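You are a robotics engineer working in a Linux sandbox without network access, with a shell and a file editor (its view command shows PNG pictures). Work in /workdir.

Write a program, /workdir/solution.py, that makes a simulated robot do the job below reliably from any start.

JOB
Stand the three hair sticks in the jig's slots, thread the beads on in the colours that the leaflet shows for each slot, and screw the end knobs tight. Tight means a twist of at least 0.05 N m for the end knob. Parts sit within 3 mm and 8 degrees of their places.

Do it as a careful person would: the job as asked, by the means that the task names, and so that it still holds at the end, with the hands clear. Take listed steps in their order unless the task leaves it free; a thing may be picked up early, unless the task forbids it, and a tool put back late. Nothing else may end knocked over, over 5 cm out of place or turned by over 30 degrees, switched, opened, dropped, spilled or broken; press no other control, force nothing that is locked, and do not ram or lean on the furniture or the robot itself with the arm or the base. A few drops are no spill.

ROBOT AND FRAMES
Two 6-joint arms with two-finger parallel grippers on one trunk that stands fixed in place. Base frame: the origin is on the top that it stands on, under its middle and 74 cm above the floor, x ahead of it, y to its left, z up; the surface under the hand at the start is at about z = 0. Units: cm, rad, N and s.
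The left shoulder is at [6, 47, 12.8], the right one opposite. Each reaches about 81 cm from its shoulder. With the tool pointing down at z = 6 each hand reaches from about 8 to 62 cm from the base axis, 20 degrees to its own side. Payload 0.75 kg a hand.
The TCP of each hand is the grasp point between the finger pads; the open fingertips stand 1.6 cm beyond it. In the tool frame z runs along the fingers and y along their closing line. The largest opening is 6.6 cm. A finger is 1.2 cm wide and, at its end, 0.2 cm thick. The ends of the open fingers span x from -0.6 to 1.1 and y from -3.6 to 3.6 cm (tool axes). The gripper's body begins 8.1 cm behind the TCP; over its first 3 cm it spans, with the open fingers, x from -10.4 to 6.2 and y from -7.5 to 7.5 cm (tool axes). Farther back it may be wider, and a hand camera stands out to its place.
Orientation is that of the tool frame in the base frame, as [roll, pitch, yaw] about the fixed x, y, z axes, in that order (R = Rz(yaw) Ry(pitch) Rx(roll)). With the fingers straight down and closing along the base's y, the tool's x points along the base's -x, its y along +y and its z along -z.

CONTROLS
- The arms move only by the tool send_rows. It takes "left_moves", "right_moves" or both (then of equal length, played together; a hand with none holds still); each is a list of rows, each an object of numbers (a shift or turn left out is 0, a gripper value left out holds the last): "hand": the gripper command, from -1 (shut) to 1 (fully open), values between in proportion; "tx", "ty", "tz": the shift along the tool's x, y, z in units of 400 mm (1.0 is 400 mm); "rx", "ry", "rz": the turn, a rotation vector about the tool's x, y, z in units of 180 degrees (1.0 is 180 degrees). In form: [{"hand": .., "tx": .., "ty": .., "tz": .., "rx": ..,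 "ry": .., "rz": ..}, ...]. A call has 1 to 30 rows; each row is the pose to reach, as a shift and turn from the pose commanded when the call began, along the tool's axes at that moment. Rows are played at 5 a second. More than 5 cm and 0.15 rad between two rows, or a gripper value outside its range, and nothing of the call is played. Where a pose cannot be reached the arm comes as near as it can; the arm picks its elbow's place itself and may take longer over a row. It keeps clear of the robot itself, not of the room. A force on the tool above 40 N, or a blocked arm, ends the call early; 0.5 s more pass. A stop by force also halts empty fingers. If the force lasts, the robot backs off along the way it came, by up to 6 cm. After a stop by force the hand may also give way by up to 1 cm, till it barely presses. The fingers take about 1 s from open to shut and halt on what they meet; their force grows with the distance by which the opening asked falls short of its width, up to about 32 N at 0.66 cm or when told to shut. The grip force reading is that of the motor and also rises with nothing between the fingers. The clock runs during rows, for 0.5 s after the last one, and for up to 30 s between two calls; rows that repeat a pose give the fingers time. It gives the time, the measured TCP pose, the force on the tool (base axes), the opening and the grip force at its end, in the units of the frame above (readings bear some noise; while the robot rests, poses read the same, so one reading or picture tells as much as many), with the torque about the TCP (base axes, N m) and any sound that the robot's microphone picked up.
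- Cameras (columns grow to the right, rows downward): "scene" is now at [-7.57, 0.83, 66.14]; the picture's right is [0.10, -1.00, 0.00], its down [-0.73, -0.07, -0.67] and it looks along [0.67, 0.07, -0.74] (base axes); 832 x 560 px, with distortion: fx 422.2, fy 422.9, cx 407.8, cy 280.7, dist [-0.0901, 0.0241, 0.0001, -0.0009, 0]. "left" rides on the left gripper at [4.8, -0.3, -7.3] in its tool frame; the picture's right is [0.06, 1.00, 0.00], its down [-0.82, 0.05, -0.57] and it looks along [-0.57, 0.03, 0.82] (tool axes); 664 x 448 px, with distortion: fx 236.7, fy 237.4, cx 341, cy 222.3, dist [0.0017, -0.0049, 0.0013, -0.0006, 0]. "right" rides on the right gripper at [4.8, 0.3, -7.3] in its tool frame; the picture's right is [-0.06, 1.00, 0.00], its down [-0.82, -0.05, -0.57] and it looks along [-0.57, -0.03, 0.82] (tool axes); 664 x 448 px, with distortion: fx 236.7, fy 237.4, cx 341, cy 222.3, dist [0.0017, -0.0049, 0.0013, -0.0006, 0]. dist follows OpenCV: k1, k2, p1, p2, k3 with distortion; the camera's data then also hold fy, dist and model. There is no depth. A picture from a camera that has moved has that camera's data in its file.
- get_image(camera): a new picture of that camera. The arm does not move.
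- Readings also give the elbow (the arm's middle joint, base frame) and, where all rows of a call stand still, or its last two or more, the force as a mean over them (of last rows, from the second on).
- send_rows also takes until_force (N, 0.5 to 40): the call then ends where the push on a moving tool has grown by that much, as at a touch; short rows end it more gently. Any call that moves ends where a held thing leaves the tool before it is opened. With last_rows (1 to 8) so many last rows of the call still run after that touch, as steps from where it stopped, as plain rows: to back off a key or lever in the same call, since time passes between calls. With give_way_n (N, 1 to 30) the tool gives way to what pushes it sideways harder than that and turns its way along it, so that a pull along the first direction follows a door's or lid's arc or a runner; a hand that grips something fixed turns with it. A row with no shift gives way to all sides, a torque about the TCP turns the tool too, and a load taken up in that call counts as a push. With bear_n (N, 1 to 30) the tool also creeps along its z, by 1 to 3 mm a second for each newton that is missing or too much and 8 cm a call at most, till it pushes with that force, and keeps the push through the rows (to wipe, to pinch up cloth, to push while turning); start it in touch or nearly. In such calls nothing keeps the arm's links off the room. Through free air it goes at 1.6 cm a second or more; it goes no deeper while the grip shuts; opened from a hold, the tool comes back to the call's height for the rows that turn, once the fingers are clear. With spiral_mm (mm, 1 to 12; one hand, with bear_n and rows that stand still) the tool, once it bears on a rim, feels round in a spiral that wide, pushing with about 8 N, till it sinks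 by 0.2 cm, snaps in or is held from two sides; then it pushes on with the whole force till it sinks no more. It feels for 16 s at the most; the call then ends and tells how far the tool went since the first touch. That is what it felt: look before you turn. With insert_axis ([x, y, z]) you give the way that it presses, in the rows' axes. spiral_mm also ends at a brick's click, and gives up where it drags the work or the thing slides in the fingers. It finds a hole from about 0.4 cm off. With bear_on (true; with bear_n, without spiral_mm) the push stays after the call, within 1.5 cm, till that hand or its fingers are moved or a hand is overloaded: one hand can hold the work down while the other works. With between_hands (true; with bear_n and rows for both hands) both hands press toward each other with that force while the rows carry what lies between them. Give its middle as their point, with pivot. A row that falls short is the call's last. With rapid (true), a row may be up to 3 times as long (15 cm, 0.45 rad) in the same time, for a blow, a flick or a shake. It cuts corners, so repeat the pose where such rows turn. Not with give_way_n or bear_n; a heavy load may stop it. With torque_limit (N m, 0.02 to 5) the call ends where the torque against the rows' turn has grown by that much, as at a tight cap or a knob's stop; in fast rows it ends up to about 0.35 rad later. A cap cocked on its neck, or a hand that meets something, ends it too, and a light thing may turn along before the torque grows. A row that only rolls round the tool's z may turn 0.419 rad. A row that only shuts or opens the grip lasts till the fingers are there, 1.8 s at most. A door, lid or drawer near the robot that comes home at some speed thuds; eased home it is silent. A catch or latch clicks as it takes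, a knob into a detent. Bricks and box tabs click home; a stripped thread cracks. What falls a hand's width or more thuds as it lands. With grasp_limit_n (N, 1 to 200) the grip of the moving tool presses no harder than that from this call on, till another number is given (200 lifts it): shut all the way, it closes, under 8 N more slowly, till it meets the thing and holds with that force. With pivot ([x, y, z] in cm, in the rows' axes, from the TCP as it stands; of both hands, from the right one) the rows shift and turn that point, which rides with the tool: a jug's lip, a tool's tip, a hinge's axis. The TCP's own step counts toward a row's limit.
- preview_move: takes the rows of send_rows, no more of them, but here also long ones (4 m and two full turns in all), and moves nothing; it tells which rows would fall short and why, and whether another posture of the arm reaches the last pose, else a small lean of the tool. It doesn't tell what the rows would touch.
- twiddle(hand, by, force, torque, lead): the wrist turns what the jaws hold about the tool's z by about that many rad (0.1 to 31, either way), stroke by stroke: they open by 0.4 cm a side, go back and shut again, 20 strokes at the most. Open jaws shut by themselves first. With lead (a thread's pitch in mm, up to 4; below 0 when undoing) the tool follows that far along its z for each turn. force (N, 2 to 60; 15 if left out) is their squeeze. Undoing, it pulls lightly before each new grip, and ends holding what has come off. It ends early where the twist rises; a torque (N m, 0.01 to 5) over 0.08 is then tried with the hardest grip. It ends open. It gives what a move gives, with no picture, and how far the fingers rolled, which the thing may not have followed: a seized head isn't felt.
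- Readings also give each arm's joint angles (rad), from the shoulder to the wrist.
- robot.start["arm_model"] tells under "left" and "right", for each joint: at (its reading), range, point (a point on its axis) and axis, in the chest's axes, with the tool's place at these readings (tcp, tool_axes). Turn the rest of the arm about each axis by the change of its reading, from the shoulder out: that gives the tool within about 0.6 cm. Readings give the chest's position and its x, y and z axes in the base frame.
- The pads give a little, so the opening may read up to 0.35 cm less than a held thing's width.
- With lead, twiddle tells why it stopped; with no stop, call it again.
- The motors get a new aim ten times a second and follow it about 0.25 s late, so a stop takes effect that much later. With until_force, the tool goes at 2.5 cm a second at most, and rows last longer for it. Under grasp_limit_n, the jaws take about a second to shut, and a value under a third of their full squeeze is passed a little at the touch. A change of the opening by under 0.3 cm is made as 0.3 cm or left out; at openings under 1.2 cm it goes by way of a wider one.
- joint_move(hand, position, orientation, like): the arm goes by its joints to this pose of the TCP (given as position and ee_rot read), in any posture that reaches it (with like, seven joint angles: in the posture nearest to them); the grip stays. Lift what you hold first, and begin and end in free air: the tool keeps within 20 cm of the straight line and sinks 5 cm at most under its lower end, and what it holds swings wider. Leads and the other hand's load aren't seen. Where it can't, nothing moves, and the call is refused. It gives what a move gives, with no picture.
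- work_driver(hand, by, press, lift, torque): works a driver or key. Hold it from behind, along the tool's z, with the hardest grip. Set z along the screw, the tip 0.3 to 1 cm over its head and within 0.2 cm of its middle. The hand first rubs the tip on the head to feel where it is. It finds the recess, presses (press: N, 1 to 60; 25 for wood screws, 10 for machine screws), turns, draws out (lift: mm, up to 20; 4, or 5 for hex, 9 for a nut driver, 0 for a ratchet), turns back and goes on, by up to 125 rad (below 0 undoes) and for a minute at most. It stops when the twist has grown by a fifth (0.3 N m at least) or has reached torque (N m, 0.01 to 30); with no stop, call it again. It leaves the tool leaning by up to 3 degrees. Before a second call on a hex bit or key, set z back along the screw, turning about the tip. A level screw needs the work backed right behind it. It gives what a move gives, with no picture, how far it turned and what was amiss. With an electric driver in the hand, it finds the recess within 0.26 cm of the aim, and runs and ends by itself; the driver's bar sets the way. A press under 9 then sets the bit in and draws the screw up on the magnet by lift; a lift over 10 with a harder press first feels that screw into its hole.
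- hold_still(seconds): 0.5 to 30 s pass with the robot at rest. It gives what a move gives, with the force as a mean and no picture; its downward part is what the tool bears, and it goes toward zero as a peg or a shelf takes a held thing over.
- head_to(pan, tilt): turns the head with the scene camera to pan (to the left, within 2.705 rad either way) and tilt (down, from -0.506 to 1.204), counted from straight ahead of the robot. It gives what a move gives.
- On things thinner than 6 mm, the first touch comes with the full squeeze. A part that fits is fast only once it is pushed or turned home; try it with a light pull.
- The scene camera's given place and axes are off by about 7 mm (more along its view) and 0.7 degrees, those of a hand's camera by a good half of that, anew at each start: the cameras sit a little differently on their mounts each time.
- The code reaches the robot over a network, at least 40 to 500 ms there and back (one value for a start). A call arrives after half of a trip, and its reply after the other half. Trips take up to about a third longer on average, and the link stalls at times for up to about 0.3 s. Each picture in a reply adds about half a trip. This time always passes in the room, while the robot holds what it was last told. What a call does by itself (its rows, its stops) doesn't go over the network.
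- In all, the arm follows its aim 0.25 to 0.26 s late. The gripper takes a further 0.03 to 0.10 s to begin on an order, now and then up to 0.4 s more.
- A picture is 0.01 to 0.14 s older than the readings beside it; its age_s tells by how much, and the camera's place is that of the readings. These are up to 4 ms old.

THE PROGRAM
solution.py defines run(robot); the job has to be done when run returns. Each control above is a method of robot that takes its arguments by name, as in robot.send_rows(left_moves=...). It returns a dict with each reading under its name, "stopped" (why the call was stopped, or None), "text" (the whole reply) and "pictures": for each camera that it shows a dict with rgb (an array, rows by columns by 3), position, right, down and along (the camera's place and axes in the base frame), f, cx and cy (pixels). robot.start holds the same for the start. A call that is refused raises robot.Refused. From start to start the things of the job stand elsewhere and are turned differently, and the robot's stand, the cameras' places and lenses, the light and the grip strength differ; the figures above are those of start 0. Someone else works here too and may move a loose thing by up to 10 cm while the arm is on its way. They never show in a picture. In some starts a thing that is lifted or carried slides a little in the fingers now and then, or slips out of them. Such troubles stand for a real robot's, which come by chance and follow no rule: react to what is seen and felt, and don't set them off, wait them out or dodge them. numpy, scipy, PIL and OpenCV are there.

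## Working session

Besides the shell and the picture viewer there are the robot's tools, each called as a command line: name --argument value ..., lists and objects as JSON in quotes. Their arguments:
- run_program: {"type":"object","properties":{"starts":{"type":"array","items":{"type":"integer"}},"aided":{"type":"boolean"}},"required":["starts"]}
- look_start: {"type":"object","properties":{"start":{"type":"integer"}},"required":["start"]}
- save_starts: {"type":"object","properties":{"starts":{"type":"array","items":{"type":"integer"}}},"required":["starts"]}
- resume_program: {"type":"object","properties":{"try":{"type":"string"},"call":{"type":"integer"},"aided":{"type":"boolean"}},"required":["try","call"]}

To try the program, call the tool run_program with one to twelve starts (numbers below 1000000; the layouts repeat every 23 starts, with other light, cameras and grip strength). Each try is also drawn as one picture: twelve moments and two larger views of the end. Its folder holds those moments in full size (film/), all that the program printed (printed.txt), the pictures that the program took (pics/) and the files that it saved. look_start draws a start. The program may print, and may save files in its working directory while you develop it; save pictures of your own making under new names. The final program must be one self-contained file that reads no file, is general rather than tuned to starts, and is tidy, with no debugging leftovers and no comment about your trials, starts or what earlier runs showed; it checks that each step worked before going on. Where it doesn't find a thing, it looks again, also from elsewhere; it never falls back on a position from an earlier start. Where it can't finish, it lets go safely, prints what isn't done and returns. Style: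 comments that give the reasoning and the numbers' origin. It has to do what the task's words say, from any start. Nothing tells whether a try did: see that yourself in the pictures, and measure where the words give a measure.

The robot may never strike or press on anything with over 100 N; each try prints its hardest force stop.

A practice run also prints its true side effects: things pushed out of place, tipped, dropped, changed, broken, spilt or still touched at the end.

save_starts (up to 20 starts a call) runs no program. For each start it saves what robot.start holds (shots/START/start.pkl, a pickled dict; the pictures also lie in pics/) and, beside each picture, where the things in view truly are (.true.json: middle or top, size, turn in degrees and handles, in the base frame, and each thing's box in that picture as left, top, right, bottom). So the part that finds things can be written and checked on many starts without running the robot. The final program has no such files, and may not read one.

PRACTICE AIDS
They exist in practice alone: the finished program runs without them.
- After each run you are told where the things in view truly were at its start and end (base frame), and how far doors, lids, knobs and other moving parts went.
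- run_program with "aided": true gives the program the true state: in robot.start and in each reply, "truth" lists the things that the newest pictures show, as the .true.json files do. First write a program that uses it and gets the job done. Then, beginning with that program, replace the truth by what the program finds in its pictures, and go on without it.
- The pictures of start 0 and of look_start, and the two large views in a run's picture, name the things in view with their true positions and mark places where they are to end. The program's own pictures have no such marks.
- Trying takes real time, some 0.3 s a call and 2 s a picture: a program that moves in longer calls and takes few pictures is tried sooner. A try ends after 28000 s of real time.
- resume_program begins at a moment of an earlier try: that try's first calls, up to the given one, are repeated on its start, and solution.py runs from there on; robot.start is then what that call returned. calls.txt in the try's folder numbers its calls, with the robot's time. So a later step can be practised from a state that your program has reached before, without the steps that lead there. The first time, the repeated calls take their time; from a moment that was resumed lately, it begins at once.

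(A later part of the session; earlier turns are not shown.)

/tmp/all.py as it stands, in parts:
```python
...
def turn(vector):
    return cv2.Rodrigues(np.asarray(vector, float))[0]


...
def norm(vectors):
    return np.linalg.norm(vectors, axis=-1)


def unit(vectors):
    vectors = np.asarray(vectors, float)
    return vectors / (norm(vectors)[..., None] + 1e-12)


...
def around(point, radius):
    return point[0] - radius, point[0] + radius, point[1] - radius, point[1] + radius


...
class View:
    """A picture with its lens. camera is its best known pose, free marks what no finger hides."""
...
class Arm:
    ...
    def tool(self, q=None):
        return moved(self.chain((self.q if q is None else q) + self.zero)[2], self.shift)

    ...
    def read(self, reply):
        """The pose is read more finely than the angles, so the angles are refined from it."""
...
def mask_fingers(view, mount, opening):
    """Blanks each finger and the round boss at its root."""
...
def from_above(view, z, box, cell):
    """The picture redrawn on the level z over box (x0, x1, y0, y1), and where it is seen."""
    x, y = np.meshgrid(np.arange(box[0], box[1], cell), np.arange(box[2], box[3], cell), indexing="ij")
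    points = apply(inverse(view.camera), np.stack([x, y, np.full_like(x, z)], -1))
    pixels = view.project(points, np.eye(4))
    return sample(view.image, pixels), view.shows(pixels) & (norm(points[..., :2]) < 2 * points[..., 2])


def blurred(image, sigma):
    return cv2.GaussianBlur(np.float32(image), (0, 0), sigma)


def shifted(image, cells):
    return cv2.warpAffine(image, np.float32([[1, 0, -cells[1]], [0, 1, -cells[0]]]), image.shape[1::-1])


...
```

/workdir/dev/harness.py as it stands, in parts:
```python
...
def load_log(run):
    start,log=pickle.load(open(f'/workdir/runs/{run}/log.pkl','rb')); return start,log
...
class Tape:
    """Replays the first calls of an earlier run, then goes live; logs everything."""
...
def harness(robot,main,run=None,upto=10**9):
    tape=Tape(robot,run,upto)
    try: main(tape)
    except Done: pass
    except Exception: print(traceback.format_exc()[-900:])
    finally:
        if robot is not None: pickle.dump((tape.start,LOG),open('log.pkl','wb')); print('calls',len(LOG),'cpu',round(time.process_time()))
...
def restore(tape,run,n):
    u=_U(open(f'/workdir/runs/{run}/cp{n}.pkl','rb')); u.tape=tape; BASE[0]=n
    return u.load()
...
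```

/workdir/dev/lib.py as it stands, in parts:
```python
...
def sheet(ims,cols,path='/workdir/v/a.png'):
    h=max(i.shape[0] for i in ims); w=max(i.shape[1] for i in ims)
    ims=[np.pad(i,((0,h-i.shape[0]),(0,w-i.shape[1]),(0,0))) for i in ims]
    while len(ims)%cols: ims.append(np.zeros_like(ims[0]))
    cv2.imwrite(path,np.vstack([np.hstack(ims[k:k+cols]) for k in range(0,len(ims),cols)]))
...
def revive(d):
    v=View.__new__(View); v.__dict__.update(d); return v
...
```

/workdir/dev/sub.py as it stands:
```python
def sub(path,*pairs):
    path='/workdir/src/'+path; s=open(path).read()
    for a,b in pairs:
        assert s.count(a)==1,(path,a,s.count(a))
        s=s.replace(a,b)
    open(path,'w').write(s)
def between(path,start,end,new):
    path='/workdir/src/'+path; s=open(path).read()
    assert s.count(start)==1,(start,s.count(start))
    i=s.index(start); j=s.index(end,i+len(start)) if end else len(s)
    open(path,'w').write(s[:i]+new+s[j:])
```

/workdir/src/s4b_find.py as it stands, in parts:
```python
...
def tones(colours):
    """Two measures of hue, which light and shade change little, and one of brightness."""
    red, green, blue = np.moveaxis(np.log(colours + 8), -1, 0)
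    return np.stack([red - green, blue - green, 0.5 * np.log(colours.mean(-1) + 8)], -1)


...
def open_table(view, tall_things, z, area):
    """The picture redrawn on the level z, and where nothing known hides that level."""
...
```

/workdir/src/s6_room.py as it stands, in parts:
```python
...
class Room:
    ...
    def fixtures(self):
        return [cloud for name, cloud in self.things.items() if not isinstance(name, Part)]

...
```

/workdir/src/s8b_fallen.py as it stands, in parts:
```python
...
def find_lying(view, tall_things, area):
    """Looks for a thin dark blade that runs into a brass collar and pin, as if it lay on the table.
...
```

```bash
cd /workdir; for f in dev/harness.py dev/lib.py dev/sub.py dev/y1.py dev/y2.py dev/y3.py dev/f1.py dev/g4.py dev/t1.py; do echo "## $f"; cat $f; done; nproc
```

```text
## dev/harness.py
exec(open('/workdir/dev/lib.py').read())
import os,time,traceback,copy
LOG=[]; T0=time.time(); QUIET=False
def fmt(w):
    if isinstance(w,(float,np.floating)): return '%.2f'%w
    if isinstance(w,(list,tuple)): return '['+' '.join(fmt(x) for x in w)+']'
    return str(w)
def note(*words):
    line='%d| '%len(LOG)+' '.join(fmt(w) for w in words)
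    if QUIET is not None:
        with open(NOTES,'a') as f: f.write(line+'\n')
    else: print(line)
NOTES='notes.txt'
def strip(r):
    r=dict(r)
    if 'pictures' in r: r['pictures']={k:{a:b for a,b in p.items() if a!='rgb'} for k,p in r['pictures'].items()}
    return r
def load_log(run):
    start,log=pickle.load(open(f'/workdir/runs/{run}/log.pkl','rb')); return start,log
class Done(BaseException): pass
class Tape:
    """Replays the first calls of an earlier run, then goes live; logs everything."""
    def __init__(s,robot,run=None,upto=10**9):
        s.robot=robot; s.old=[]; s.truth=[]
        if run: s.start,s.old=load_log(run); s.old=s.old[:upto]
        else: s.start=robot.start
        s.Refused=getattr(robot,'Refused',KeyError)
    def __getattr__(s,name):
        def call(**kw):
            if len(LOG)<len(s.old):
                n,k,r,jpg=s.old[len(LOG)]
                if n!=name: print('REPLAY MISMATCH',len(LOG),n,name); raise Done()
                LOG.append((n,k,r,jpg)); r=copy.deepcopy(r)
                for c,f in jpg.items(): r['pictures'][c]['rgb']=cv2.imdecode(f,1)
            else:
                if s.robot is None: raise Done()
                r=getattr(s.robot,name)(**kw)
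                LOG.append((name,kw,strip(r),{c:cv2.imencode('.png',np.asarray(p['rgb']),[cv2.IMWRITE_PNG_COMPRESSION,1])[1] for c,p in r.get('pictures',{}).items()}))
                if r.get('stopped'): note('STOPPED',name,r['stopped'])
            if r.get('truth'): s.truth=r['truth']
            return r
        return call
def near_truth(tape,p,word=''):
    c=[t for t in tape.truth if word in t['name']]
    if not c: return None
    t=min(c,key=lambda t:norm(np.subtract(t['centre'],p))); return t['name'],t['centre'],t['yaw'],t['tilt'],t['foot_top_z']
def harness(robot,main,run=None,upto=10**9):
    tape=Tape(robot,run,upto)
    try: main(tape)
    except Done: pass
    except Exception: print(traceback.format_exc()[-900:])
    finally:
        if robot is not None: pickle.dump((tape.start,LOG),open('log.pkl','wb')); print('calls',len(LOG),'cpu',round(time.process_time()))
import io
class _P(pickle.Pickler):
    def persistent_id(s,o):
        if isinstance(o,Tape): return 'TAPE'
        if isinstance(o,type) and globals().get(o.__name__) is o: return o.__name__
class _U(pickle.Unpickler):
    def persistent_load(s,n): return s.tape if n=='TAPE' else globals()[n]
BASE=[0]
def checkpoint(obj,folder='.'):
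    n=BASE[0]+len(LOG)
    with open(f'{folder}/cp{n}.pkl','wb') as f: _P(f).dump(obj)
    return n
def restore(tape,run,n):
    u=_U(open(f'/workdir/runs/{run}/cp{n}.pkl','rb')); u.tape=tape; BASE[0]=n
    return u.load()
def views_of(run):
    """(index, camera, picture dict with rgb) of a logged run"""
    for i,(n,k,r,jpg) in enumerate(load_log(run)[1]):
        for c,f in jpg.items(): yield i,c,dict(r['pictures'][c],rgb=cv2.imdecode(f,1))
## dev/lib.py
import sys,glob,pickle,json
for f in sorted(glob.glob('/workdir/src/s*.py')): exec(compile(open(f).read(),f,'exec'))
np.set_printoptions(precision=2, suppress=True, linewidth=170)
def draw(v,layers,s=3,box=None,gamma=1.,text=None):
    H,W=v.image.shape[:2]
    x0,y0,x1,y1=map(int,box if box is not None else (0,0,W,H))
    src=np.pad((255*np.clip(v.image/255,0,1)**gamma).astype(np.uint8),((200,200),(200,200),(0,0)))
    im=cv2.resize(src[y0+200:y1+200,x0+200:x1+200,::-1].copy(),None,fx=s,fy=s,interpolation=cv2.INTER_CUBIC)
    for U,c in zip(layers,[(0,255,0),(0,0,255),(255,0,255),(255,255,0)]):
        for u in np.reshape(U,(-1,2)):
            if np.all(np.abs(u)<5000): cv2.circle(im,(int((u[0]-x0+.5)*s),int((u[1]-y0+.5)*s)),1,c,-1)
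    if text: cv2.putText(im,text,(2,12),0,.45,(0,255,255),1)
    return im
def sheet(ims,cols,path='/workdir/v/a.png'):
    h=max(i.shape[0] for i in ims); w=max(i.shape[1] for i in ims)
    ims=[np.pad(i,((0,h-i.shape[0]),(0,w-i.shape[1]),(0,0))) for i in ims]
    while len(ims)%cols: ims.append(np.zeros_like(ims[0]))
    cv2.imwrite(path,np.vstack([np.hstack(ims[k:k+cols]) for k in range(0,len(ims),cols)]))
class Start:
    def __init__(s,start): s.start=start
def revive(d):
    v=View.__new__(View); v.__dict__.update(d); return v
def true_jig(J): return flat(33 if J[0,3]<35.5 else 38,17 if J[1,3]<19.5 else 22,0)
def fit_geometry(make,g,S,free,spreads,reaches=(3,2,1.5,1.5),gs=.1):
    """S: list of [view, frame_in_cam]; make(g)->(pieces,rims)"""
    g=np.array(g,float); g0=g.copy()
    def dist(cloud,v,F,px):
        p=v.project(cloud,F); h=p[cv2.convexHull(np.float32(p),returnPoints=False).ravel()]
        o=unit((np.roll(h,-1,0)-h)[:,::-1]*[1,-1]); return (px@o.T-(h*o).sum(1)).max(1)
    def clouds(g): p,r=make(g); return p+[x[0] for x in r]
    for reach in reaches:
        M=[]
        for v,F in S:
            P,uv,n=solid_edges(*make(g),held=True)(v,F); o,c,s=v.profiles(uv,n,reach); off,s=nearest_edges(o,s,reach)
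            lab=np.argmin([np.abs(dist(c,v,F,uv)) for c in clouds(g)],0); M.append((uv+off[:,None]*n,lab,s/np.hypot(s,15)))
        def res(z):
            g1=g.copy(); g1[free]=z[:len(free)]; C=clouds(g1); o=[(g1-g0)/gs]
            for i,((v,F),(px,lab,w)) in enumerate(zip(S,M)):
                x=z[len(free)+6*i:][:6]; o.append(x/(np.array(spreads[i])+1e-4)*.3); d=np.zeros(len(px))
                for k,c in enumerate(C):
                    if (lab==k).any(): d[lab==k]=dist(c,v,F@nudge(x),px[lab==k])
                o.append(d*w)
            return np.concatenate(o)
        s=least_squares(res,np.r_[g[free],np.zeros(6*len(S))],loss='cauchy',f_scale=reach/4,x_scale='jac',max_nfev=15,diff_step=None)
        g[free]=s.x[:len(free)]
        for i in range(len(S)): S[i][1]=S[i][1]@nudge(s.x[len(free)+6*i:][:6])
        print(g.round(3).tolist(),np.median(np.abs(s.fun)).round(2))
    return g
def pic(run,n,cam):
    p=json.load(open(f'/workdir/runs/{run}/pics/{n:03d}_{cam}.json')); p['rgb']=cv2.imread(f'/workdir/runs/{run}/pics/{n:03d}_{cam}.png')[...,::-1].copy(); return View(p)
## dev/sub.py
def sub(path,*pairs):
    path='/workdir/src/'+path; s=open(path).read()
    for a,b in pairs:
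        assert s.count(a)==1,(path,a,s.count(a))
        s=s.replace(a,b)
    open(path,'w').write(s)
def between(path,start,end,new):
    path='/workdir/src/'+path; s=open(path).read()
    assert s.count(start)==1,(start,s.count(start))
    i=s.index(start); j=s.index(end,i+len(start)) if end else len(s)
    open(path,'w').write(s[:i]+new+s[j:])
## dev/y1.py
exec(open('/workdir/dev/harness.py').read())
_run=run
def run(robot):
    open('code.py','w').write(''.join(open(f).read() for f in sorted(glob.glob('/workdir/src/s*.py'))))
    harness(robot,_run)
## dev/y2.py
# practice only: lets go of each stick once, at a different moment, to exercise the recovery
exec(open('/workdir/dev/harness.py').read())
_run=run; DROPS=[0]
def _drop(s):
    s.arm.grip(2.6); raise Trouble("practice drop")
_stand,_measure,_insert=Sticks.stand,Sticks.measure,Sticks.insert
def stand(s,slot):
    if DROPS[0]<3-slot:
        DROPS[0]+=1; b,a=s.bench,s.arm; g=np.random.default_rng(int(abs(b.jig[0,3])*1e5)+slot)
        if slot==2:
            eye=b.face_jig(); m=eye+30*unit(apply(b.jig,(-10,-6,0))-eye)
            b.travel(a,back(pointing_down(m,heading(m-a.shoulder)+g.uniform(-.3,.3),0.9),6))
        elif slot==1: b.travel(a,pointing_down(apply(b.jig,(g.uniform(-9,4),7,19.5)),0,g.uniform(-.1,.1)))
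        else: b.travel(a,pointing_down(apply(b.jig,(g.uniform(-12,-4),g.uniform(8,14),21)),g.uniform(-1,0),g.uniform(0,.4)))
        _drop(s)
    _stand(s,slot)
Sticks.stand=stand
_init=Job.__init__
def init(s,r): _init(s,r); s.to_do=s.to_do[:4]
Job.__init__=init
def run(robot):
    open('code.py','w').write(''.join(open(f).read() for f in sorted(glob.glob('/workdir/src/s*.py'))))
    harness(robot,_run)
## dev/y3.py
exec(open('/workdir/dev/harness.py').read())
def run(robot):
    b=Bench(robot); a=b.left; a.get_in_step(); a.follow(b.room.lift(a,a.q,28))
    out=open('probe.txt','w')
    for rel in (0,1.57,2.8):
        h=-1.3; u=np.array([np.cos(h),np.sin(h),0]); S=a.shoulder*[1,1,0]
        a.follow([a.solve(pointing_down(S+24*u+24*UP,h+rel))]); a.go(pointing_down(S+24*u+10*UP,h+rel))
        for lean in (0,-.3,-.58):
            for r in (11,13,15,17,19):
                R=turn(np.cross(u,UP)*lean)@pointing_down((0,0,0),h+rel)[:3,:3]; T=pose(R,S+r*u+1.7*UP); q=a.solve(T)
                row=six_of(inverse(a.chain(a.command)[2])@T)/[40,40,40,np.pi,np.pi,np.pi]
                rep=robot.preview_move(left_moves=[dict(zip(("tx","ty","tz","rx","ry","rz"),row.tolist()))])
                print(rel,lean,r,None if q is None else (round(q[2],2),round(b.room.clearance(a,[q],2.6),1)),rep['text'][:230].replace('\n',' '),file=out)
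        a.go(pointing_down(S+24*u+24*UP,h+rel))
## dev/f1.py
exec(open('/workdir/dev/harness.py').read())
for i,c,p in views_of('019_start0'):
    if i+1 in (8,193,204,232,299):
        v=View(p); J=find_jig(v,(12,58,-25,45),[0])[1]; v.image*=white_balance(v,J)
        t=time.time(); print(i+1,find_lying(v,[],WORK_AREA),time.time()-t)
## dev/g4.py
exec(open('/workdir/dev/harness.py').read())
ims=[]; box=eval(sys.argv[3]) if len(sys.argv)>3 else (290,110,390,240); s=float(sys.argv[4]) if len(sys.argv)>4 else 3
for run in sys.argv[1].split(','):
  for i,c,p in views_of(run):
    if i+1 in eval(sys.argv[2]): ims.append(draw(View(p),[],s,box,text=str(i+1)))
sheet(ims,int(sys.argv[5]) if len(sys.argv)>5 else 5)
## dev/t1.py
exec(open('/workdir/dev/harness.py').read())
run,word,lo,hi=sys.argv[1],sys.argv[2],int(sys.argv[3]),int(sys.argv[4]); zmin=float(sys.argv[5]) if len(sys.argv)>5 else 0
for i,(n,k,r,jpg) in enumerate(load_log(run)[1]):
    if lo<=i+1<=hi and r.get('truth'): print(i+1,[(t['name'][:5],t['centre'],t['yaw'],t['tilt']) for t in r['truth'] if word in t['name'] and t['centre'][2]>zmin])
2
```

```bash
cd /workdir; cut -c1-150 runs/025*/probe.txt; ls runs | tail -12; grep -n -E "lying|near|TROUBLE|==" runs/024_start4/notes.txt | head -40
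```

```text
0 0 11 (np.float64(2.87), np.float64(0.0)) left hand would fall short: row 1 (row 1: the arm would meet the robot's body; short by 2.8 cm and 0.0 rad;
0 0 13 (np.float64(2.81), np.float64(0.0)) left hand would fall short: row 1 (row 1: the arm would meet the robot's body; short by 0.7 cm and 0.0 rad;
0 0 15 (np.float64(2.75), np.float64(0.5)) every row is in reach
0 0 17 (np.float64(2.69), np.float64(2.5)) every row is in reach
0 0 19 (np.float64(2.63), np.float64(2.9)) every row is in reach
0 -0.3 11 (np.float64(2.71), np.float64(0.0)) left hand would fall short: row 1 (row 1: the arm would meet the robot's body; short by 1.2 cm and 0.017
0 -0.3 13 (np.float64(2.65), np.float64(0.7)) every row is in reach
0 -0.3 15 (np.float64(2.58), np.float64(2.3)) every row is in reach
0 -0.3 17 (np.float64(2.51), np.float64(2.3)) every row is in reach
0 -0.3 19 (np.float64(2.44), np.float64(2.3)) every row is in reach
0 -0.58 11 (np.float64(2.57), np.float64(0.0)) left hand would fall short: row 1 (row 1: the arm would meet the robot's body; short by 0.4 cm and 0.01
0 -0.58 13 (np.float64(2.5), np.float64(0.5)) every row is in reach
0 -0.58 15 (np.float64(2.43), np.float64(1.7)) every row is in reach
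0 -0.58 17 (np.float64(2.36), np.float64(1.7)) every row is in reach
0 -0.58 19 (np.float64(2.28), np.float64(1.7)) every row is in reach
1.57 0 11 (np.float64(2.87), np.float64(0.0)) left hand would fall short: row 1 (row 1: the arm would meet the robot's body; short by 6.3 cm and 0.0 r
1.57 0 13 (np.float64(2.81), np.float64(0.0)) left hand would fall short: row 1 (row 1: the arm would meet the robot's body; short by 4.6 cm and 0.0 r
1.57 0 15 (np.float64(2.75), np.float64(0.2)) left hand would fall short: row 1 (row 1: the arm would meet the robot's body; short by 2.4 cm and 0.0 r
1.57 0 17 (np.float64(2.69), np.float64(1.4)) every row is in reach
1.57 0 19 (np.float64(2.63), np.float64(2.9)) every row is in reach
1.57 -0.3 11 (np.float64(2.71), np.float64(0.0)) left hand would fall short: row 1 (row 1: the arm would meet the robot's body; short by 5.3 cm and 0.
1.57 -0.3 13 (np.float64(2.65), np.float64(0.0)) left hand would fall short: row 1 (row 1: the arm would meet the robot's body; short by 3.3 cm and 0.
1.57 -0.3 15 (np.float64(2.58), np.float64(1.7)) left hand would fall short: row 1 (row 1: the arm would meet the robot's body; short by 0.4 cm and 0.
1.57 -0.3 17 (np.float64(2.51), np.float64(1.9)) every row is in reach
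1.57 -0.3 19 (np.float64(2.45), np.float64(1.9)) every row is in reach
1.57 -0.58 11 (np.float64(2.57), np.float64(0.5)) left hand would fall short: row 1 (row 1: the arm would meet the robot's body; short by 4.2 cm and 0
1.57 -0.58 13 (np.float64(2.5), np.float64(0.0)) left hand would fall short: row 1 (row 1: the arm would meet the robot's body; short by 1.3 cm and 0.
1.57 -0.58 15 (np.float64(2.43), np.float64(0.9)) every row is in reach
1.57 -0.58 17 (np.float64(2.36), np.float64(0.9)) every row is in reach
1.57 -0.58 19 (np.float64(2.28), np.float64(0.9)) every row is in reach
2.8 0 11 (np.float64(2.87), np.float64(0.0)) left hand would fall short: row 1 (row 1: the arm would meet the robot's body; short by 4.6 cm and 0.0 ra
2.8 0 13 (np.float64(2.81), np.float64(0.0)) left hand would fall short: row 1 (row 1: the arm would meet the robot's body; short by 2.4 cm and 0.0 ra
2.8 0 15 (np.float64(2.76), np.float64(0.0)) left hand would fall short: row 1 (row 1: the arm would meet the robot's body; short by 0.8 cm and 0.0 ra
2.8 0 17 (np.float64(2.69), np.float64(0.0)) every row is in reach
2.8 0 19 (np.float64(2.63), np.float64(0.9)) every row is in reach
2.8 -0.3 11 (np.float64(2.71), np.float64(0.0)) left hand would fall short: row 1 (row 1: the arm would meet the robot's body; short by 2.9 cm and 0.0
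2.8 -0.3 13 (np.float64(2.65), np.float64(0.0)) left hand would fall short: row 1 (row 1: the arm would meet the robot's body; short by 0.5 cm and 0.0
2.8 -0.3 15 (np.float64(2.58), np.float64(0.5)) every row is in reach
2.8 -0.3 17 (np.float64(2.51), np.float64(2.1)) every row is in reach
2.8 -0.3 19 (np.float64(2.45), np.float64(2.1)) every row is in reach
2.8 -0.58 11 (np.float64(2.57), np.float64(0.0)) left hand would fall short: row 1 (row 1: the arm would meet the robot's body; short by 1.7 cm and 0.
2.8 -0.58 13 (np.float64(2.5), np.float64(0.4)) every row is in reach
2.8 -0.58 15 (np.float64(2.43), np.float64(1.3)) every row is in reach
2.8 -0.58 17 (np.float64(2.36), np.float64(1.3)) every row is in reach
2.8 -0.58 19 (np.float64(2.28), np.float64(1.3)) every row is in reach
020_start4
021_start1
021_start4
022_start1
022_start4
023_start2
023_start3
023_start8
023_start9
024_start4
024_start7
025_start7
1:0| == find the kit and read the leaflet 0.00 0
7:26| == stand a stick in slot 3 42.00 26
11:39| TROUBLE practice drop
14:46| lying 0.24 [17.4 26.4  0.5] [ 0.28 -0.96  0.  ]
15:48| lying 0.21 [17.4 25.8  0.5] [ 0.28 -0.96  0.  ]
16:50| lying 0.29 [18.2 26.6  0.5] [ 0.28 -0.96  0.  ]
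17:52|   near 0.55 [17.4 26.6  0.5] [ 0.28 -0.96  0.  ]
18:54|   near 0.16 [18.  27.   0.5] [ 0.28 -0.96  0.  ]
19:56| lying 0.10 [42.8 -3.2  0.5] [0.07 1.   0.  ]
20:58| lying 0.05 [42.6 12.6  0.5] [0.07 1.   0.  ]
21:60| lying 0.12 [43.2  3.4  0.5] [-0.14  0.99  0.  ]
22:62| lying 0.36 [17.6 26.8  0.5] [ 0.28 -0.96  0.  ]
23:64|   near 0.54 [17.4 26.6  0.5] [ 0.28 -0.96  0.  ]
24:66|   near 0.28 [17.6 27.   0.5] [ 0.34 -0.94  0.  ]
25:68| lying 0.20 [17.8 26.8  0.5] [ 0.34 -0.94  0.  ]
26:70| lying 0.18 [24.6 -6.4  0.5] [-0.47 -0.88  0.  ]
27:72| lying 0.08 [38.4 25.6  0.5] [-0.28  0.96  0.  ]
28:74| lying 0.38 [17.4 26.6  0.5] [ 0.28 -0.96  0.  ]
29:76|   near 0.53 [17.4 26.6  0.5] [ 0.28 -0.96  0.  ]
30:78|   near 0.27 [17.6 27.   0.5] [ 0.34 -0.94  0.  ]
31:81| lying 0.23 [17.4 26.4  0.5] [ 0.28 -0.96  0.  ]
32:83| lying 0.18 [ 20.4 -13.4   0.5] [ 0.87 -0.5   0.  ]
33:85| lying 0.26 [18.2 26.6  0.5] [ 0.28 -0.96  0.  ]
34:87|   near 0.54 [17.6 26.6  0.5] [ 0.28 -0.96  0.  ]
35:89|   near 0.23 [17.8 27.2  0.5] [ 0.31 -0.95  0.  ]
36:91| lying 0.24 [ 21.  -12.4   0.5] [0.5  0.87 0.  ]
37:93| lying 0.25 [ 20.8 -13.2   0.5] [0.5  0.87 0.  ]
38:95|   near 0.22 [ 20.8 -19.2   0.5] [0. 1. 0.]
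39:97|   near 0.19 [ 20.6 -19.2   0.5] [0.07 1.   0.  ]
40:99| lying 0.21 [ 20.8 -12.2   0.5] [0.53 0.85 0.  ]
41:101| lying 0.18 [ 20.8 -19.4   0.5] [0. 1. 0.]
42:103| lying 0.29 [ 20.8 -13.8   0.5] [-0. -1.  0.]
43:105|   near 0.18 [ 21.8 -13.2   0.5] [ 0.83 -0.56  0.  ]
44:107|   near 0.18 [24.6 -6.4  0.5] [-0.5  -0.87  0.  ]
45:109| lying 0.19 [ 20.8 -19.4   0.5] [0.03 1.   0.  ]
46:111| lying 0.24 [ 20.8 -14.4   0.5] [-0. -1.  0.]
47:113| lying 0.21 [ 20.4 -19.4   0.5] [0.1  0.99 0.  ]
48:116| lying 0.27 [17.4 26.4  0.5] [ 0.28 -0.96  0.  ]
49:118|   near 0.50 [17.6 26.6  0.5] [ 0.28 -0.96  0.  ]
50:120|   near 0.27 [17.6 27.   0.5] [ 0.34 -0.94  0.  ]
```

```bash
cd /workdir; cat > dev/f8.py <<'E'
exec(open('/workdir/dev/harness.py').read())
# collects calibrated views of runs with a fallen stick, by replaying the camera poses from a checkpoint
import glob
out=[]
for run in ('024_start4','024_start7'):
    cps=sorted(int(f.split('cp')[-1][:-4]) for f in glob.glob(f'runs/{run}/cp*.pkl'))
    job=restore(Tape(None,run),run,cps[1]); b=job.bench
    start,log=load_log(run); truth=None
    for i,(n,k,r,jpg) in enumerate(log):
        if r.get('truth'): truth=[t for t in r['truth'] if 'stick' in t['name'] and t['centre'][2]<2.5 and 'jig' not in t['name'] and 'rack' not in t['name']]
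        for c,f in jpg.items():
            if i<40 or n!='get_image': continue
            v=View(dict(r['pictures'][c],rgb=cv2.imdecode(f,1))); v.image*=b.gains[c]
            if c=='left':
                b.left.read(r) if 'left_position' in r else None
                v.camera=b.left.tool()@b.left.mount; mask_fingers(v,b.left.mount,b.left.width)
            v.image=np.float16(v.image)
            out.append((run,i+1,c,v.__dict__,b.room.fixtures(),truth))
print(len(out),[ (o[0][-1],o[1],o[2][0],[t['centre'] for t in o[5] or []]) for o in out[::12]])
pickle.dump(out[:],open('/tmp/lying.pkl','wb'))
E
python3 dev/f8.py; grep -E "==|TROUBLE" runs/024_start4/notes.txt runs/024_start7/notes.txt | cut -c1-110 | head -40
```

```text
447 [('4', 41, 'l', [[17.9, 24.1, 0.6]]), ('4', 66, 'l', [[17.9, 24.1, 0.6]]), ('4', 91, 'l', [[17.9, 24.1, 0.6]]), ('4', 116, 's', [[17.9, 24.1, 0.6]]), ('4', 141, 'l', [[17.9, 24.1, 0.6]]), ('4', 167, 'l', [[17.9, 24.1, 0.6]]), ('4', 192, 's', [[17.9, 24.1, 0.6]]), ('4', 216, 'l', [[17.9, 24.1, 0.6]]), ('4', 241, 'l', [[17.9, 24.1, 0.6]]), ('4', 286, 's', []), ('4', 310, 'l', []), ('4', 355, 's', [[23.5, 17.7, 0.6]]), ('4', 379, 'l', [[23.5, 17.7, 0.6]]), ('4', 404, 'l', [[23.5, 17.7, 0.6]]), ('4', 429, 'l', [[23.5, 17.7, 0.6]]), ('4', 453, 'l', [[23.5, 17.7, 0.6]]), ('4', 479, 'l', [[23.5, 17.7, 0.6]]), ('4', 504, 'l', [[23.5, 17.7, 0.6]]), ('4', 528, 'l', [[23.5, 17.7, 0.6]]), ('4', 553, 'l', [[23.5, 17.7, 0.6]]), ('4', 579, 'l', [[23.5, 17.7, 0.6]]), ('4', 604, 's', [[23.5, 17.7, 0.6]]), ('4', 628, 'l', [[23.5, 17.7, 0.6]]), ('4', 653, 'l', [[23.5, 17.7, 0.6]]), ('4', 679, 's', [[23.5, 17.7, 0.6]]), ('4', 703, 'l', [[23.5, 17.7, 0.6]]), ('4', 728, 'l', [[23.5, 17.7, 0.6]]), ('4', 753, 'l', [[23.5, 17.7, 0.6]]), ('4', 778, 'l', [[23.5, 17.7,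 0.6]]), ('4', 803, 'l', [[23.5, 17.7, 0.6]]), ('4', 828, 'l', [[23.5, 17.7, 0.6]]), ('4', 853, 's', [[23.5, 17.7, 0.6]]), ('4', 877, 'l', [[23.5, 17.7, 0.6]]), ('4', 903, 'l', [[23.5, 17.7, 0.6]]), ('4', 928, 'l', [[23.5, 17.7, 0.6]]), ('4', 952, 'l', [[23.5, 17.7, 0.6]]), ('4', 977, 'l', [[23.5, 17.7, 0.6]]), ('7', 70, 'l', [[9.1, 31.6, 0.6]])]
runs/024_start4/notes.txt:0| == find the kit and read the leaflet 0.00 0
runs/024_start4/notes.txt:26| == stand a stick in slot 3 42.00 26
runs/024_start4/notes.txt:39| TROUBLE practice drop
runs/024_start4/notes.txt:149| TROUBLE the fallen stick was not found
runs/024_start4/notes.txt:334| == stand a stick in slot 2 568.00 334
runs/024_start4/notes.txt:345| TROUBLE practice drop
runs/024_start4/notes.txt:453| TROUBLE the fallen stick was not found
runs/024_start4/notes.txt:561| TROUBLE the fallen stick was not found
runs/024_start4/notes.txt:669| TROUBLE the fallen stick was not found
runs/024_start4/notes.txt:773| TROUBLE the fallen stick was not found
runs/024_start4/notes.txt:877| TROUBLE the fallen stick was not found
runs/024_start4/notes.txt:981| TROUBLE the fallen stick was not found
runs/024_start7/notes.txt:0| == find the kit and read the leaflet 0.00 0
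runs/024_start7/notes.txt:26| == stand a stick in slot 3 47.20 26
runs/024_start7/notes.txt:39| TROUBLE practice drop
runs/024_start7/notes.txt:60| TROUBLE the fingers missed the fallen stick's collar
runs/024_start7/notes.txt:85| TROUBLE the fingers missed the fallen stick's collar
runs/024_start7/notes.txt:86| TROUBLE row 1 steps farther than a row can; nothing moved
runs/024_start7/notes.txt:87| TROUBLE row 1 steps farther than a row can; nothing moved
```

```bash
cd /workdir; cat > dev/f9.py <<'E'
exec(open('/workdir/dev/harness.py').read())
D=pickle.load(open('/tmp/lying.pkl','rb'))
keep=[d for d in D if (d[0][-1]=='4' and (46<=d[1]<=80 or 286<=d[1]<=300 or 350<=d[1]<=390)) or d[0][-1]=='7']
pickle.dump(keep,open('/tmp/lying2.pkl','wb'))
ims=[]
for run,i,c,vd,fx,truth in keep:
    if not truth: continue
    v=revive(vd); v.image=np.float32(v.image); p=truth[0]['centre']
    top,seen=from_above(v,.5,around(p,11),.1)
    if seen[110,110]:
        im=np.uint8(255*np.clip(top/255,0,1)**.8)[::-1,::-1,::-1].copy(); cv2.putText(im,f'{run[-1]} {i}{c[0]}',(2,12),0,.45,(0,255,255),1); ims.append(im)
sheet(ims[:35],7); print(len(keep),len(ims))
E
python3 dev/f9.py
```

```text
57 11
```

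View /workdir/v/a.png

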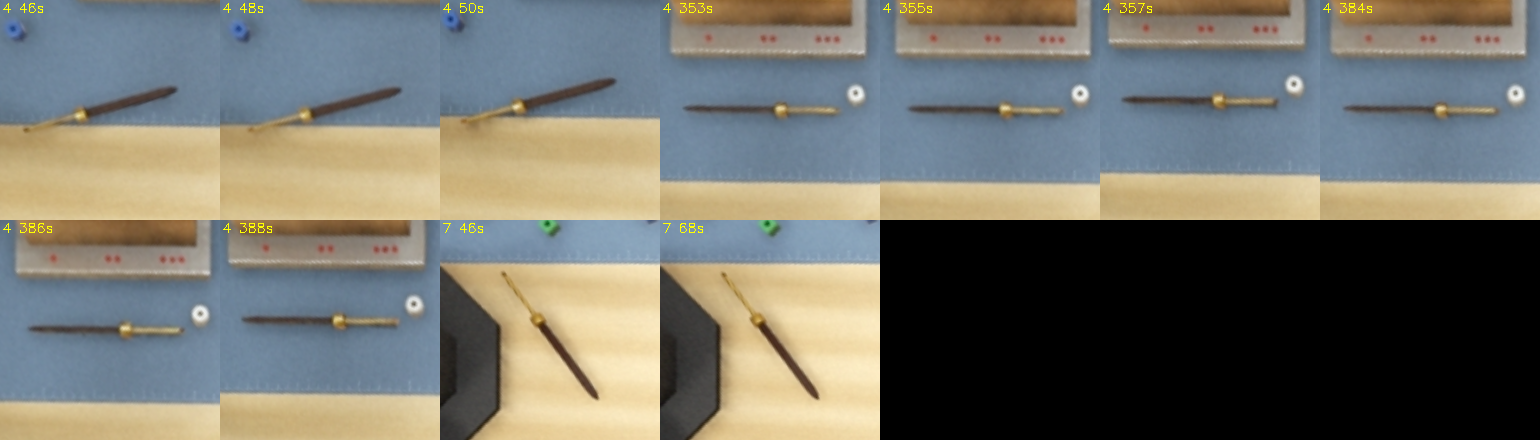

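```bash
cd /workdir; python3 - <<'E'
s=open('dev/f8.py').read()
s=s.replace("        for c,f in jpg.items():\n","        if n!='get_image': last=r\n        for c,f in jpg.items():\n").replace("b.left.read(r) if 'left_position' in r else None","b.left.read(last)").replace("if i<40 or n","if i<40 or i>390 or n")
open('dev/f8.py','w').write(s)
E
python3 dev/f8.py >/dev/null; python3 dev/f9.py
```

```text
57 35
```

View /workdir/v/a.png

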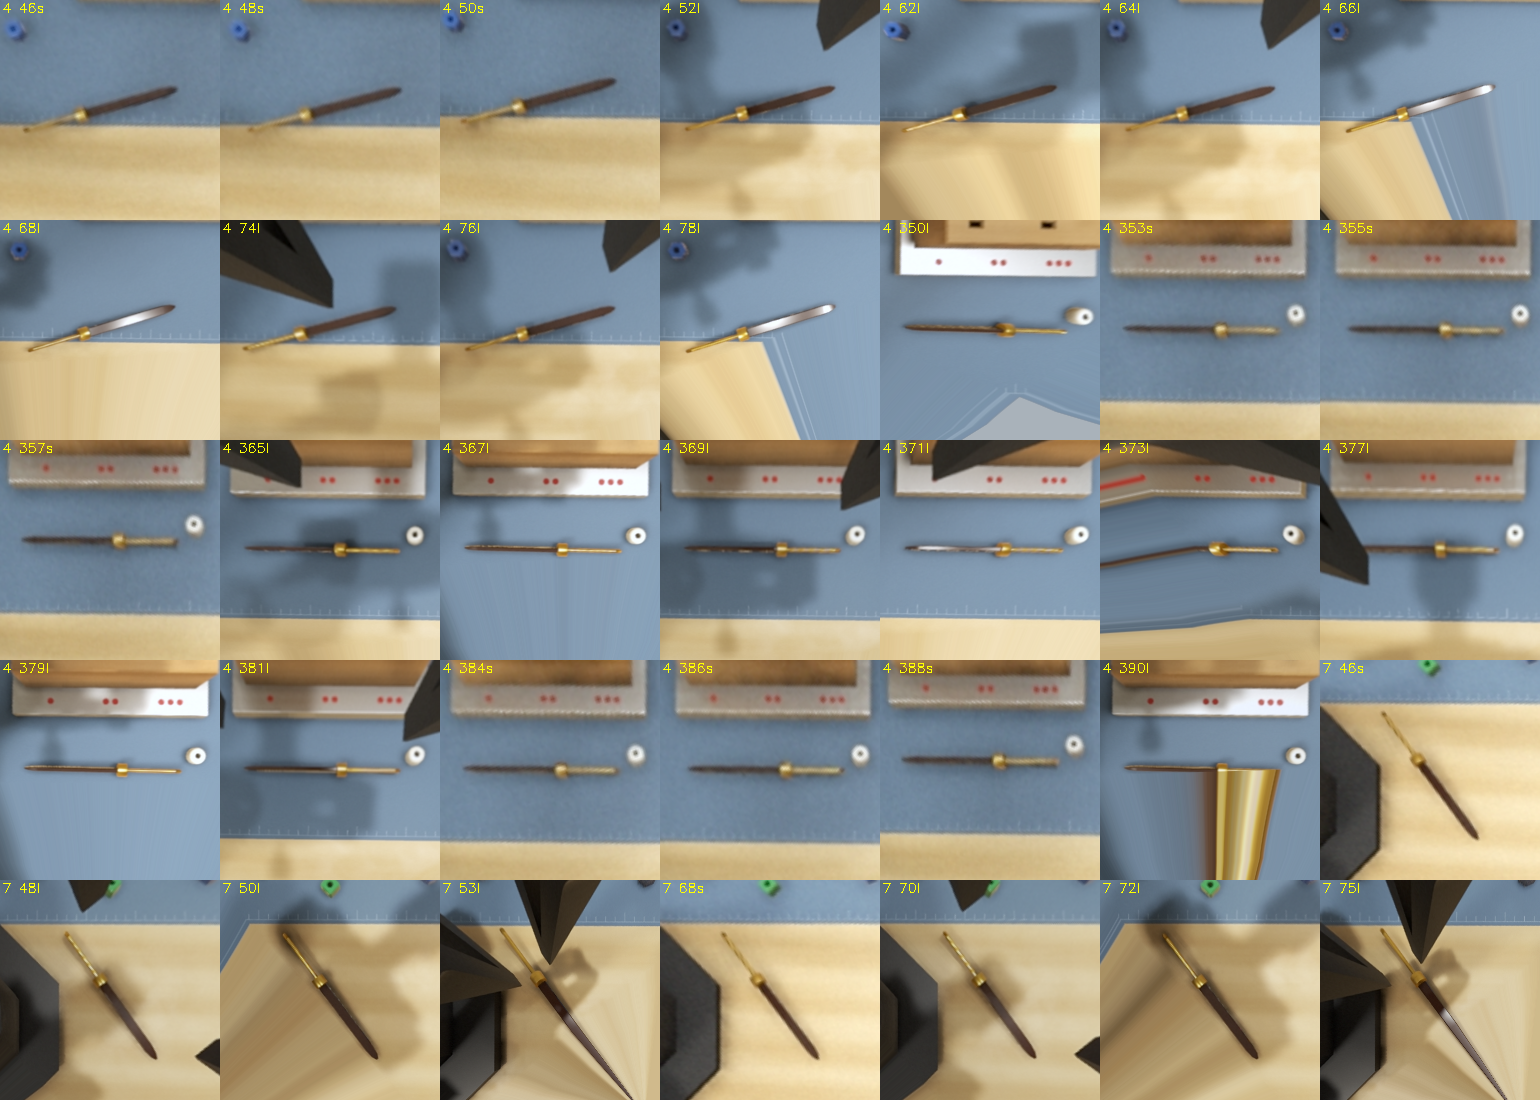

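```bash
cd /workdir; cat > /tmp/e.py <<'E'
exec(open('dev/sub.py').read())
between('s8b_fallen.py','def find_lying','def triangulate','''def find_lying(view, tall_things, area):
    """Looks for a thin line of a stick's length with a brass collar and pin, as if it lay on the table.

    The blade is dark or glares, so it counts by differing from the ground on both its sides.
    Gives a score to 1, the collar's place and the direction from there to the blade's point."""
    top, seen = open_table(view, tall_things, 0.5, area)
    root, yellow = blurred(np.sqrt(top + 8), 0.5), np.float32(-tones(top)[..., 1])
    brass = np.float32(np.clip(np.minimum(cv2.morphologyEx(yellow, cv2.MORPH_TOPHAT, np.ones((11, 11))), yellow) / 0.35, 0, 1))
    collar, pin = blurred(brass * seen, 1.5), blurred(cv2.dilate(brass, np.ones((3, 3))), 1)
    best = 0, None, None
    for yaw in np.radians(range(0, 180, 2)):
        along, across = turn(yaw * UP).T[:2] / CELL
        ridge = np.minimum(*(norm(root - shifted(root, side * across)) for side in (-0.7, 0.7)))
        ridge = blurred(ridge ** 2 / (ridge ** 2 + 1.5) * seen, 0.7)
        for way in (along, -along):
            line = [shifted(ridge, k * way) for k in (-4.5, -3, 1.3, 3, 4.5, 6, 7.2, 8.4)]
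            beyond = np.maximum(shifted(ridge, -7 * way), shifted(ridge, 11 * way))
            score = (collar * (np.mean(line, 0) + np.min(line[2:], 0)) / 2 * (1 - beyond / 2)
                     * (0.5 + 0.25 * sum(shifted(pin, -k * way) for k in (2, 4))))
            if score.max() > best[0]:
                i, j = np.unravel_index(score.argmax(), score.shape)
                best = score.max(), np.array([area[0] + i * CELL, area[2] + j * CELL, 0.5]), unit(way)
    return best


''')
E
python3 /tmp/e.py; cat > dev/f10.py <<'E'
exec(open('/workdir/dev/harness.py').read())
D=pickle.load(open('/tmp/lying2.pkl','rb'))
for run,i,c,vd,fx,truth in D:
    v=revive(vd); v.image=np.float32(v.image); t=time.time()
    s,p,w=find_lying(v,fx,WORK_AREA)
    print(run[-1],i,c[0],'%.2f'%s,p[:2],w[:2],end=' | ')
print(time.time()-t)
E
python3 dev/f10.py
```

```text
4 46 s 0.56 [17.2 26.8] [ 0.28 -0.96] | 4 48 s 0.57 [17.2 26.4] [ 0.28 -0.96] | 4 50 s 0.60 [18.2 26.8] [ 0.28 -0.96] | 4 52 l 0.78 [17.6 26.6] [ 0.28 -0.96] | 4 54 l 0.45 [17.6 26.8] [ 0.34 -0.94] | 4 56 l 0.41 [41.  -8.6] [-1. -0.] | 4 58 l 0.09 [42.4 13. ] [0.17 0.98] | 4 60 l 0.39 [41.  -8.8] [-1. -0.] | 4 62 l 0.61 [17.4 27.4] [ 0.28 -0.96] | 4 64 l 0.81 [17.4 26.8] [ 0.28 -0.96] | 4 66 l 0.62 [17.4 26.8] [ 0.28 -0.96] | 4 68 l 0.66 [17.4 26.8] [ 0.28 -0.96] | 4 70 l 0.39 [31.2 -8.8] [-1. -0.] | 4 72 l 0.33 [38.2 27.4] [-0.41  0.91] | 4 74 l 0.75 [17.4 26.8] [ 0.28 -0.96] | 4 76 l 0.78 [17.4 26.8] [ 0.28 -0.96] | 4 78 l 0.66 [17.4 26.8] [ 0.28 -0.96] | 4 286 s 0.72 [34.4 36. ] [-0.34 -0.94] | 4 288 s 0.68 [33.8 36.4] [-0.37 -0.93] | 4 290 s 0.68 [33.2 36.6] [-0.34 -0.94] | 4 292 s 0.70 [33.  36.4] [-0.31 -0.95] | 4 294 s 0.46 [46.2 56.8] [1. 0.] | 4 296 s 0.52 [25.4 16.8] [-0.21 -0.98] | 4 298 s 0.63 [24.4 14.6] [-0.21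 -0.98] | 4 300 s 0.49 [31.6 35.8] [-0.21 -0.98] | 4 350 l 0.79 [35.4 -7. ] [-0.14  0.99] | 4 353 s 0.62 [23.4 16.6] [0. 1.] | 4 355 s 0.63 [23.4 16. ] [0. 1.] | 4 357 s 0.73 [24.4 16.8] [0. 1.] | 4 359 l 0.39 [41.2 -8.8] [-1. -0.] | 4 361 l 0.08 [42.4 13. ] [0.17 0.98] | 4 363 l 0.38 [41.2 -8.8] [-1. -0.] | 4 365 l 0.69 [23.4 16.6] [0.03 1.  ] | 4 367 l 0.65 [23.4 16.2] [0.03 1.  ] | 4 369 l 0.66 [23.4 16.4] [0.03 1.  ] | 4 371 l 0.59 [23.4 16. ] [0.03 1.  ] | 4 373 l 0.39 [31.2 -8.8] [-1. -0.] | 4 375 l 0.13 [43.2 12.8] [0. 1.] | 4 377 l 0.51 [23.4 15.2] [0.03 1.  ] | 4 379 l 0.65 [23.4 16.4] [0.03 1.  ] | 4 381 l 0.56 [23.4 16.4] [0. 1.] | 4 384 s 0.65 [23.4 16.6] [0.03 1.  ] | 4 386 s 0.64 [23.2 16. ] [0.03 1.  ] | 4 388 s 0.71 [24.4 16.8] [0. 1.] | 4 390 l 0.50 [ 33.  -11.2] [1. 0.] | 7 41 l 0.36 [36.8 -7. ] [-1. -0.] | 7 43 l 0.42 [48.2 20.8] [-0.07 -1.  ] | 7 46 s 0.75 [ 9.8 32.6] [-0.79 -0.62] | 7 48 l 0.55 [10.2 32.6] [-0.83 -0.56] | 7 50 l 0.53 [10.2 32.6] [-0.81 -0.59] | 7 53 l 0.36 [10.4 32.6] [0.67 0.74] | 7 63 l 0.37 [32.6 -7. ] [1. 0.] | 7 65 l 0.45 [48.  18.2] [0.03 1.  ] | 7 68 s 0.71 [ 9.8 32.6] [-0.79 -0.62] | 7 70 l 0.56 [10.2 32.8] [-0.81 -0.59] | 7 72 l 0.62 [ 9.8 32.6] [-0.79 -0.62] | 7 75 l 0.28 [12.6 34.6] [-0.77 -0.64] | 1.9582488536834717
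```

```bash
cd /workdir; grep -h "| stock" runs/023_start*/notes.txt | cut -c1-900; ls runs; grep -il "slip\|slid" runs/*/*.txt | head -20
```

```text
22| stock [[pink 0.97 [46. 14.]] [pink 0.94 [41. -0.]] [green 0.93 [30. 25.]] [pink 0.91 [22. 14.]] [white 0.90 [28. 19.]] [white 0.88 [24. 23.]] [green 0.88 [49. -1.]] [knob 0.84 [47.  8.]] [knob 0.81 [45.  2.]] [yellow 0.79 [27. -4.]] [knob 0.78 [45. -6.]] [blue 0.76 [30. 41.]] [blue 0.75 [48.  3.]] [yellow 0.72 [16. 21.]] [white 0.67 [40. -7.]] [knob 0.40 [ 26. -13.]]]
22| stock [[pink 0.97 [48. 24.]] [pink 0.96 [50. 20.]] [pink 0.93 [50.  0.]] [white 0.89 [50. 34.]] [knob 0.86 [41.  6.]] [knob 0.85 [50. 16.]] [white 0.85 [25. 33.]] [knob 0.84 [45. -3.]] [white 0.83 [27. -2.]] [yellow 0.77 [21.  6.]] [blue 0.70 [26. 27.]] [knob 0.69 [19. 37.]] [green 0.67 [33.  2.]] [green 0.63 [53. -6.]] [knob 0.34 [ 27. -13.]] [blue 0.30 [19. 20.]]]
22| stock [[pink 0.93 [38.  0.]] [white 0.92 [40. 24.]] [green 0.90 [45. 21.]] [pink 0.90 [20. 27.]] [pink 0.89 [19. 33.]] [white 0.84 [46. -3.]] [green 0.83 [15.  1.]] [yellow 0.83 [27. 32.]] [knob 0.82 [44.  3.]] [knob 0.81 [43.  9.]] [white 0.81 [22. -1.]] [blue 0.81 [23. 19.]] [knob 0.73 [29.  0.]] [yellow 0.72 [26. -1.]] [blue 0.71 [20. 23.]]]
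22| stock [[pink 0.96 [47. 27.]] [green 0.94 [47.  9.]] [green 0.92 [51. 26.]] [pink 0.89 [35.  2.]] [yellow 0.86 [39. -5.]] [knob 0.86 [47. 21.]] [yellow 0.83 [25. 14.]] [knob 0.79 [44. -2.]] [knob 0.78 [51. -2.]] [blue 0.75 [29. 15.]] [white 0.71 [31. 41.]] [pink 0.71 [21. 20.]] [white 0.62 [42. 47.]] [blue 0.57 [17. 11.]] [white 0.38 [ 56. -14.]] [knob 0.33 [ 28. -13.]]]
002_start2
003_start0
004_start0
005_start0
006_start1
006_start10
006_start11
006_start2
006_start3
006_start4
006_start7
006_start9
007_start1
008_start0
009_start0
010_start0
011_start0
012_start0
013_start0
014_start0
015_start0
016_start1
016_start2
017_start2
017_start3
017_start4
017_start5
018_start4
018_start6
018_start7
019_start0
020_start1
020_start4
021_start1
021_start4
022_start1
022_start4
023_start2
023_start3
023_start8
023_start9
024_start4
024_start7
025_start7
runs/020_start4/notes.txt
runs/020_start4/printed.txt
runs/022_start4/notes.txt
runs/022_start4/printed.txt
runs/023_start3/notes.txt
runs/023_start3/printed.txt
```

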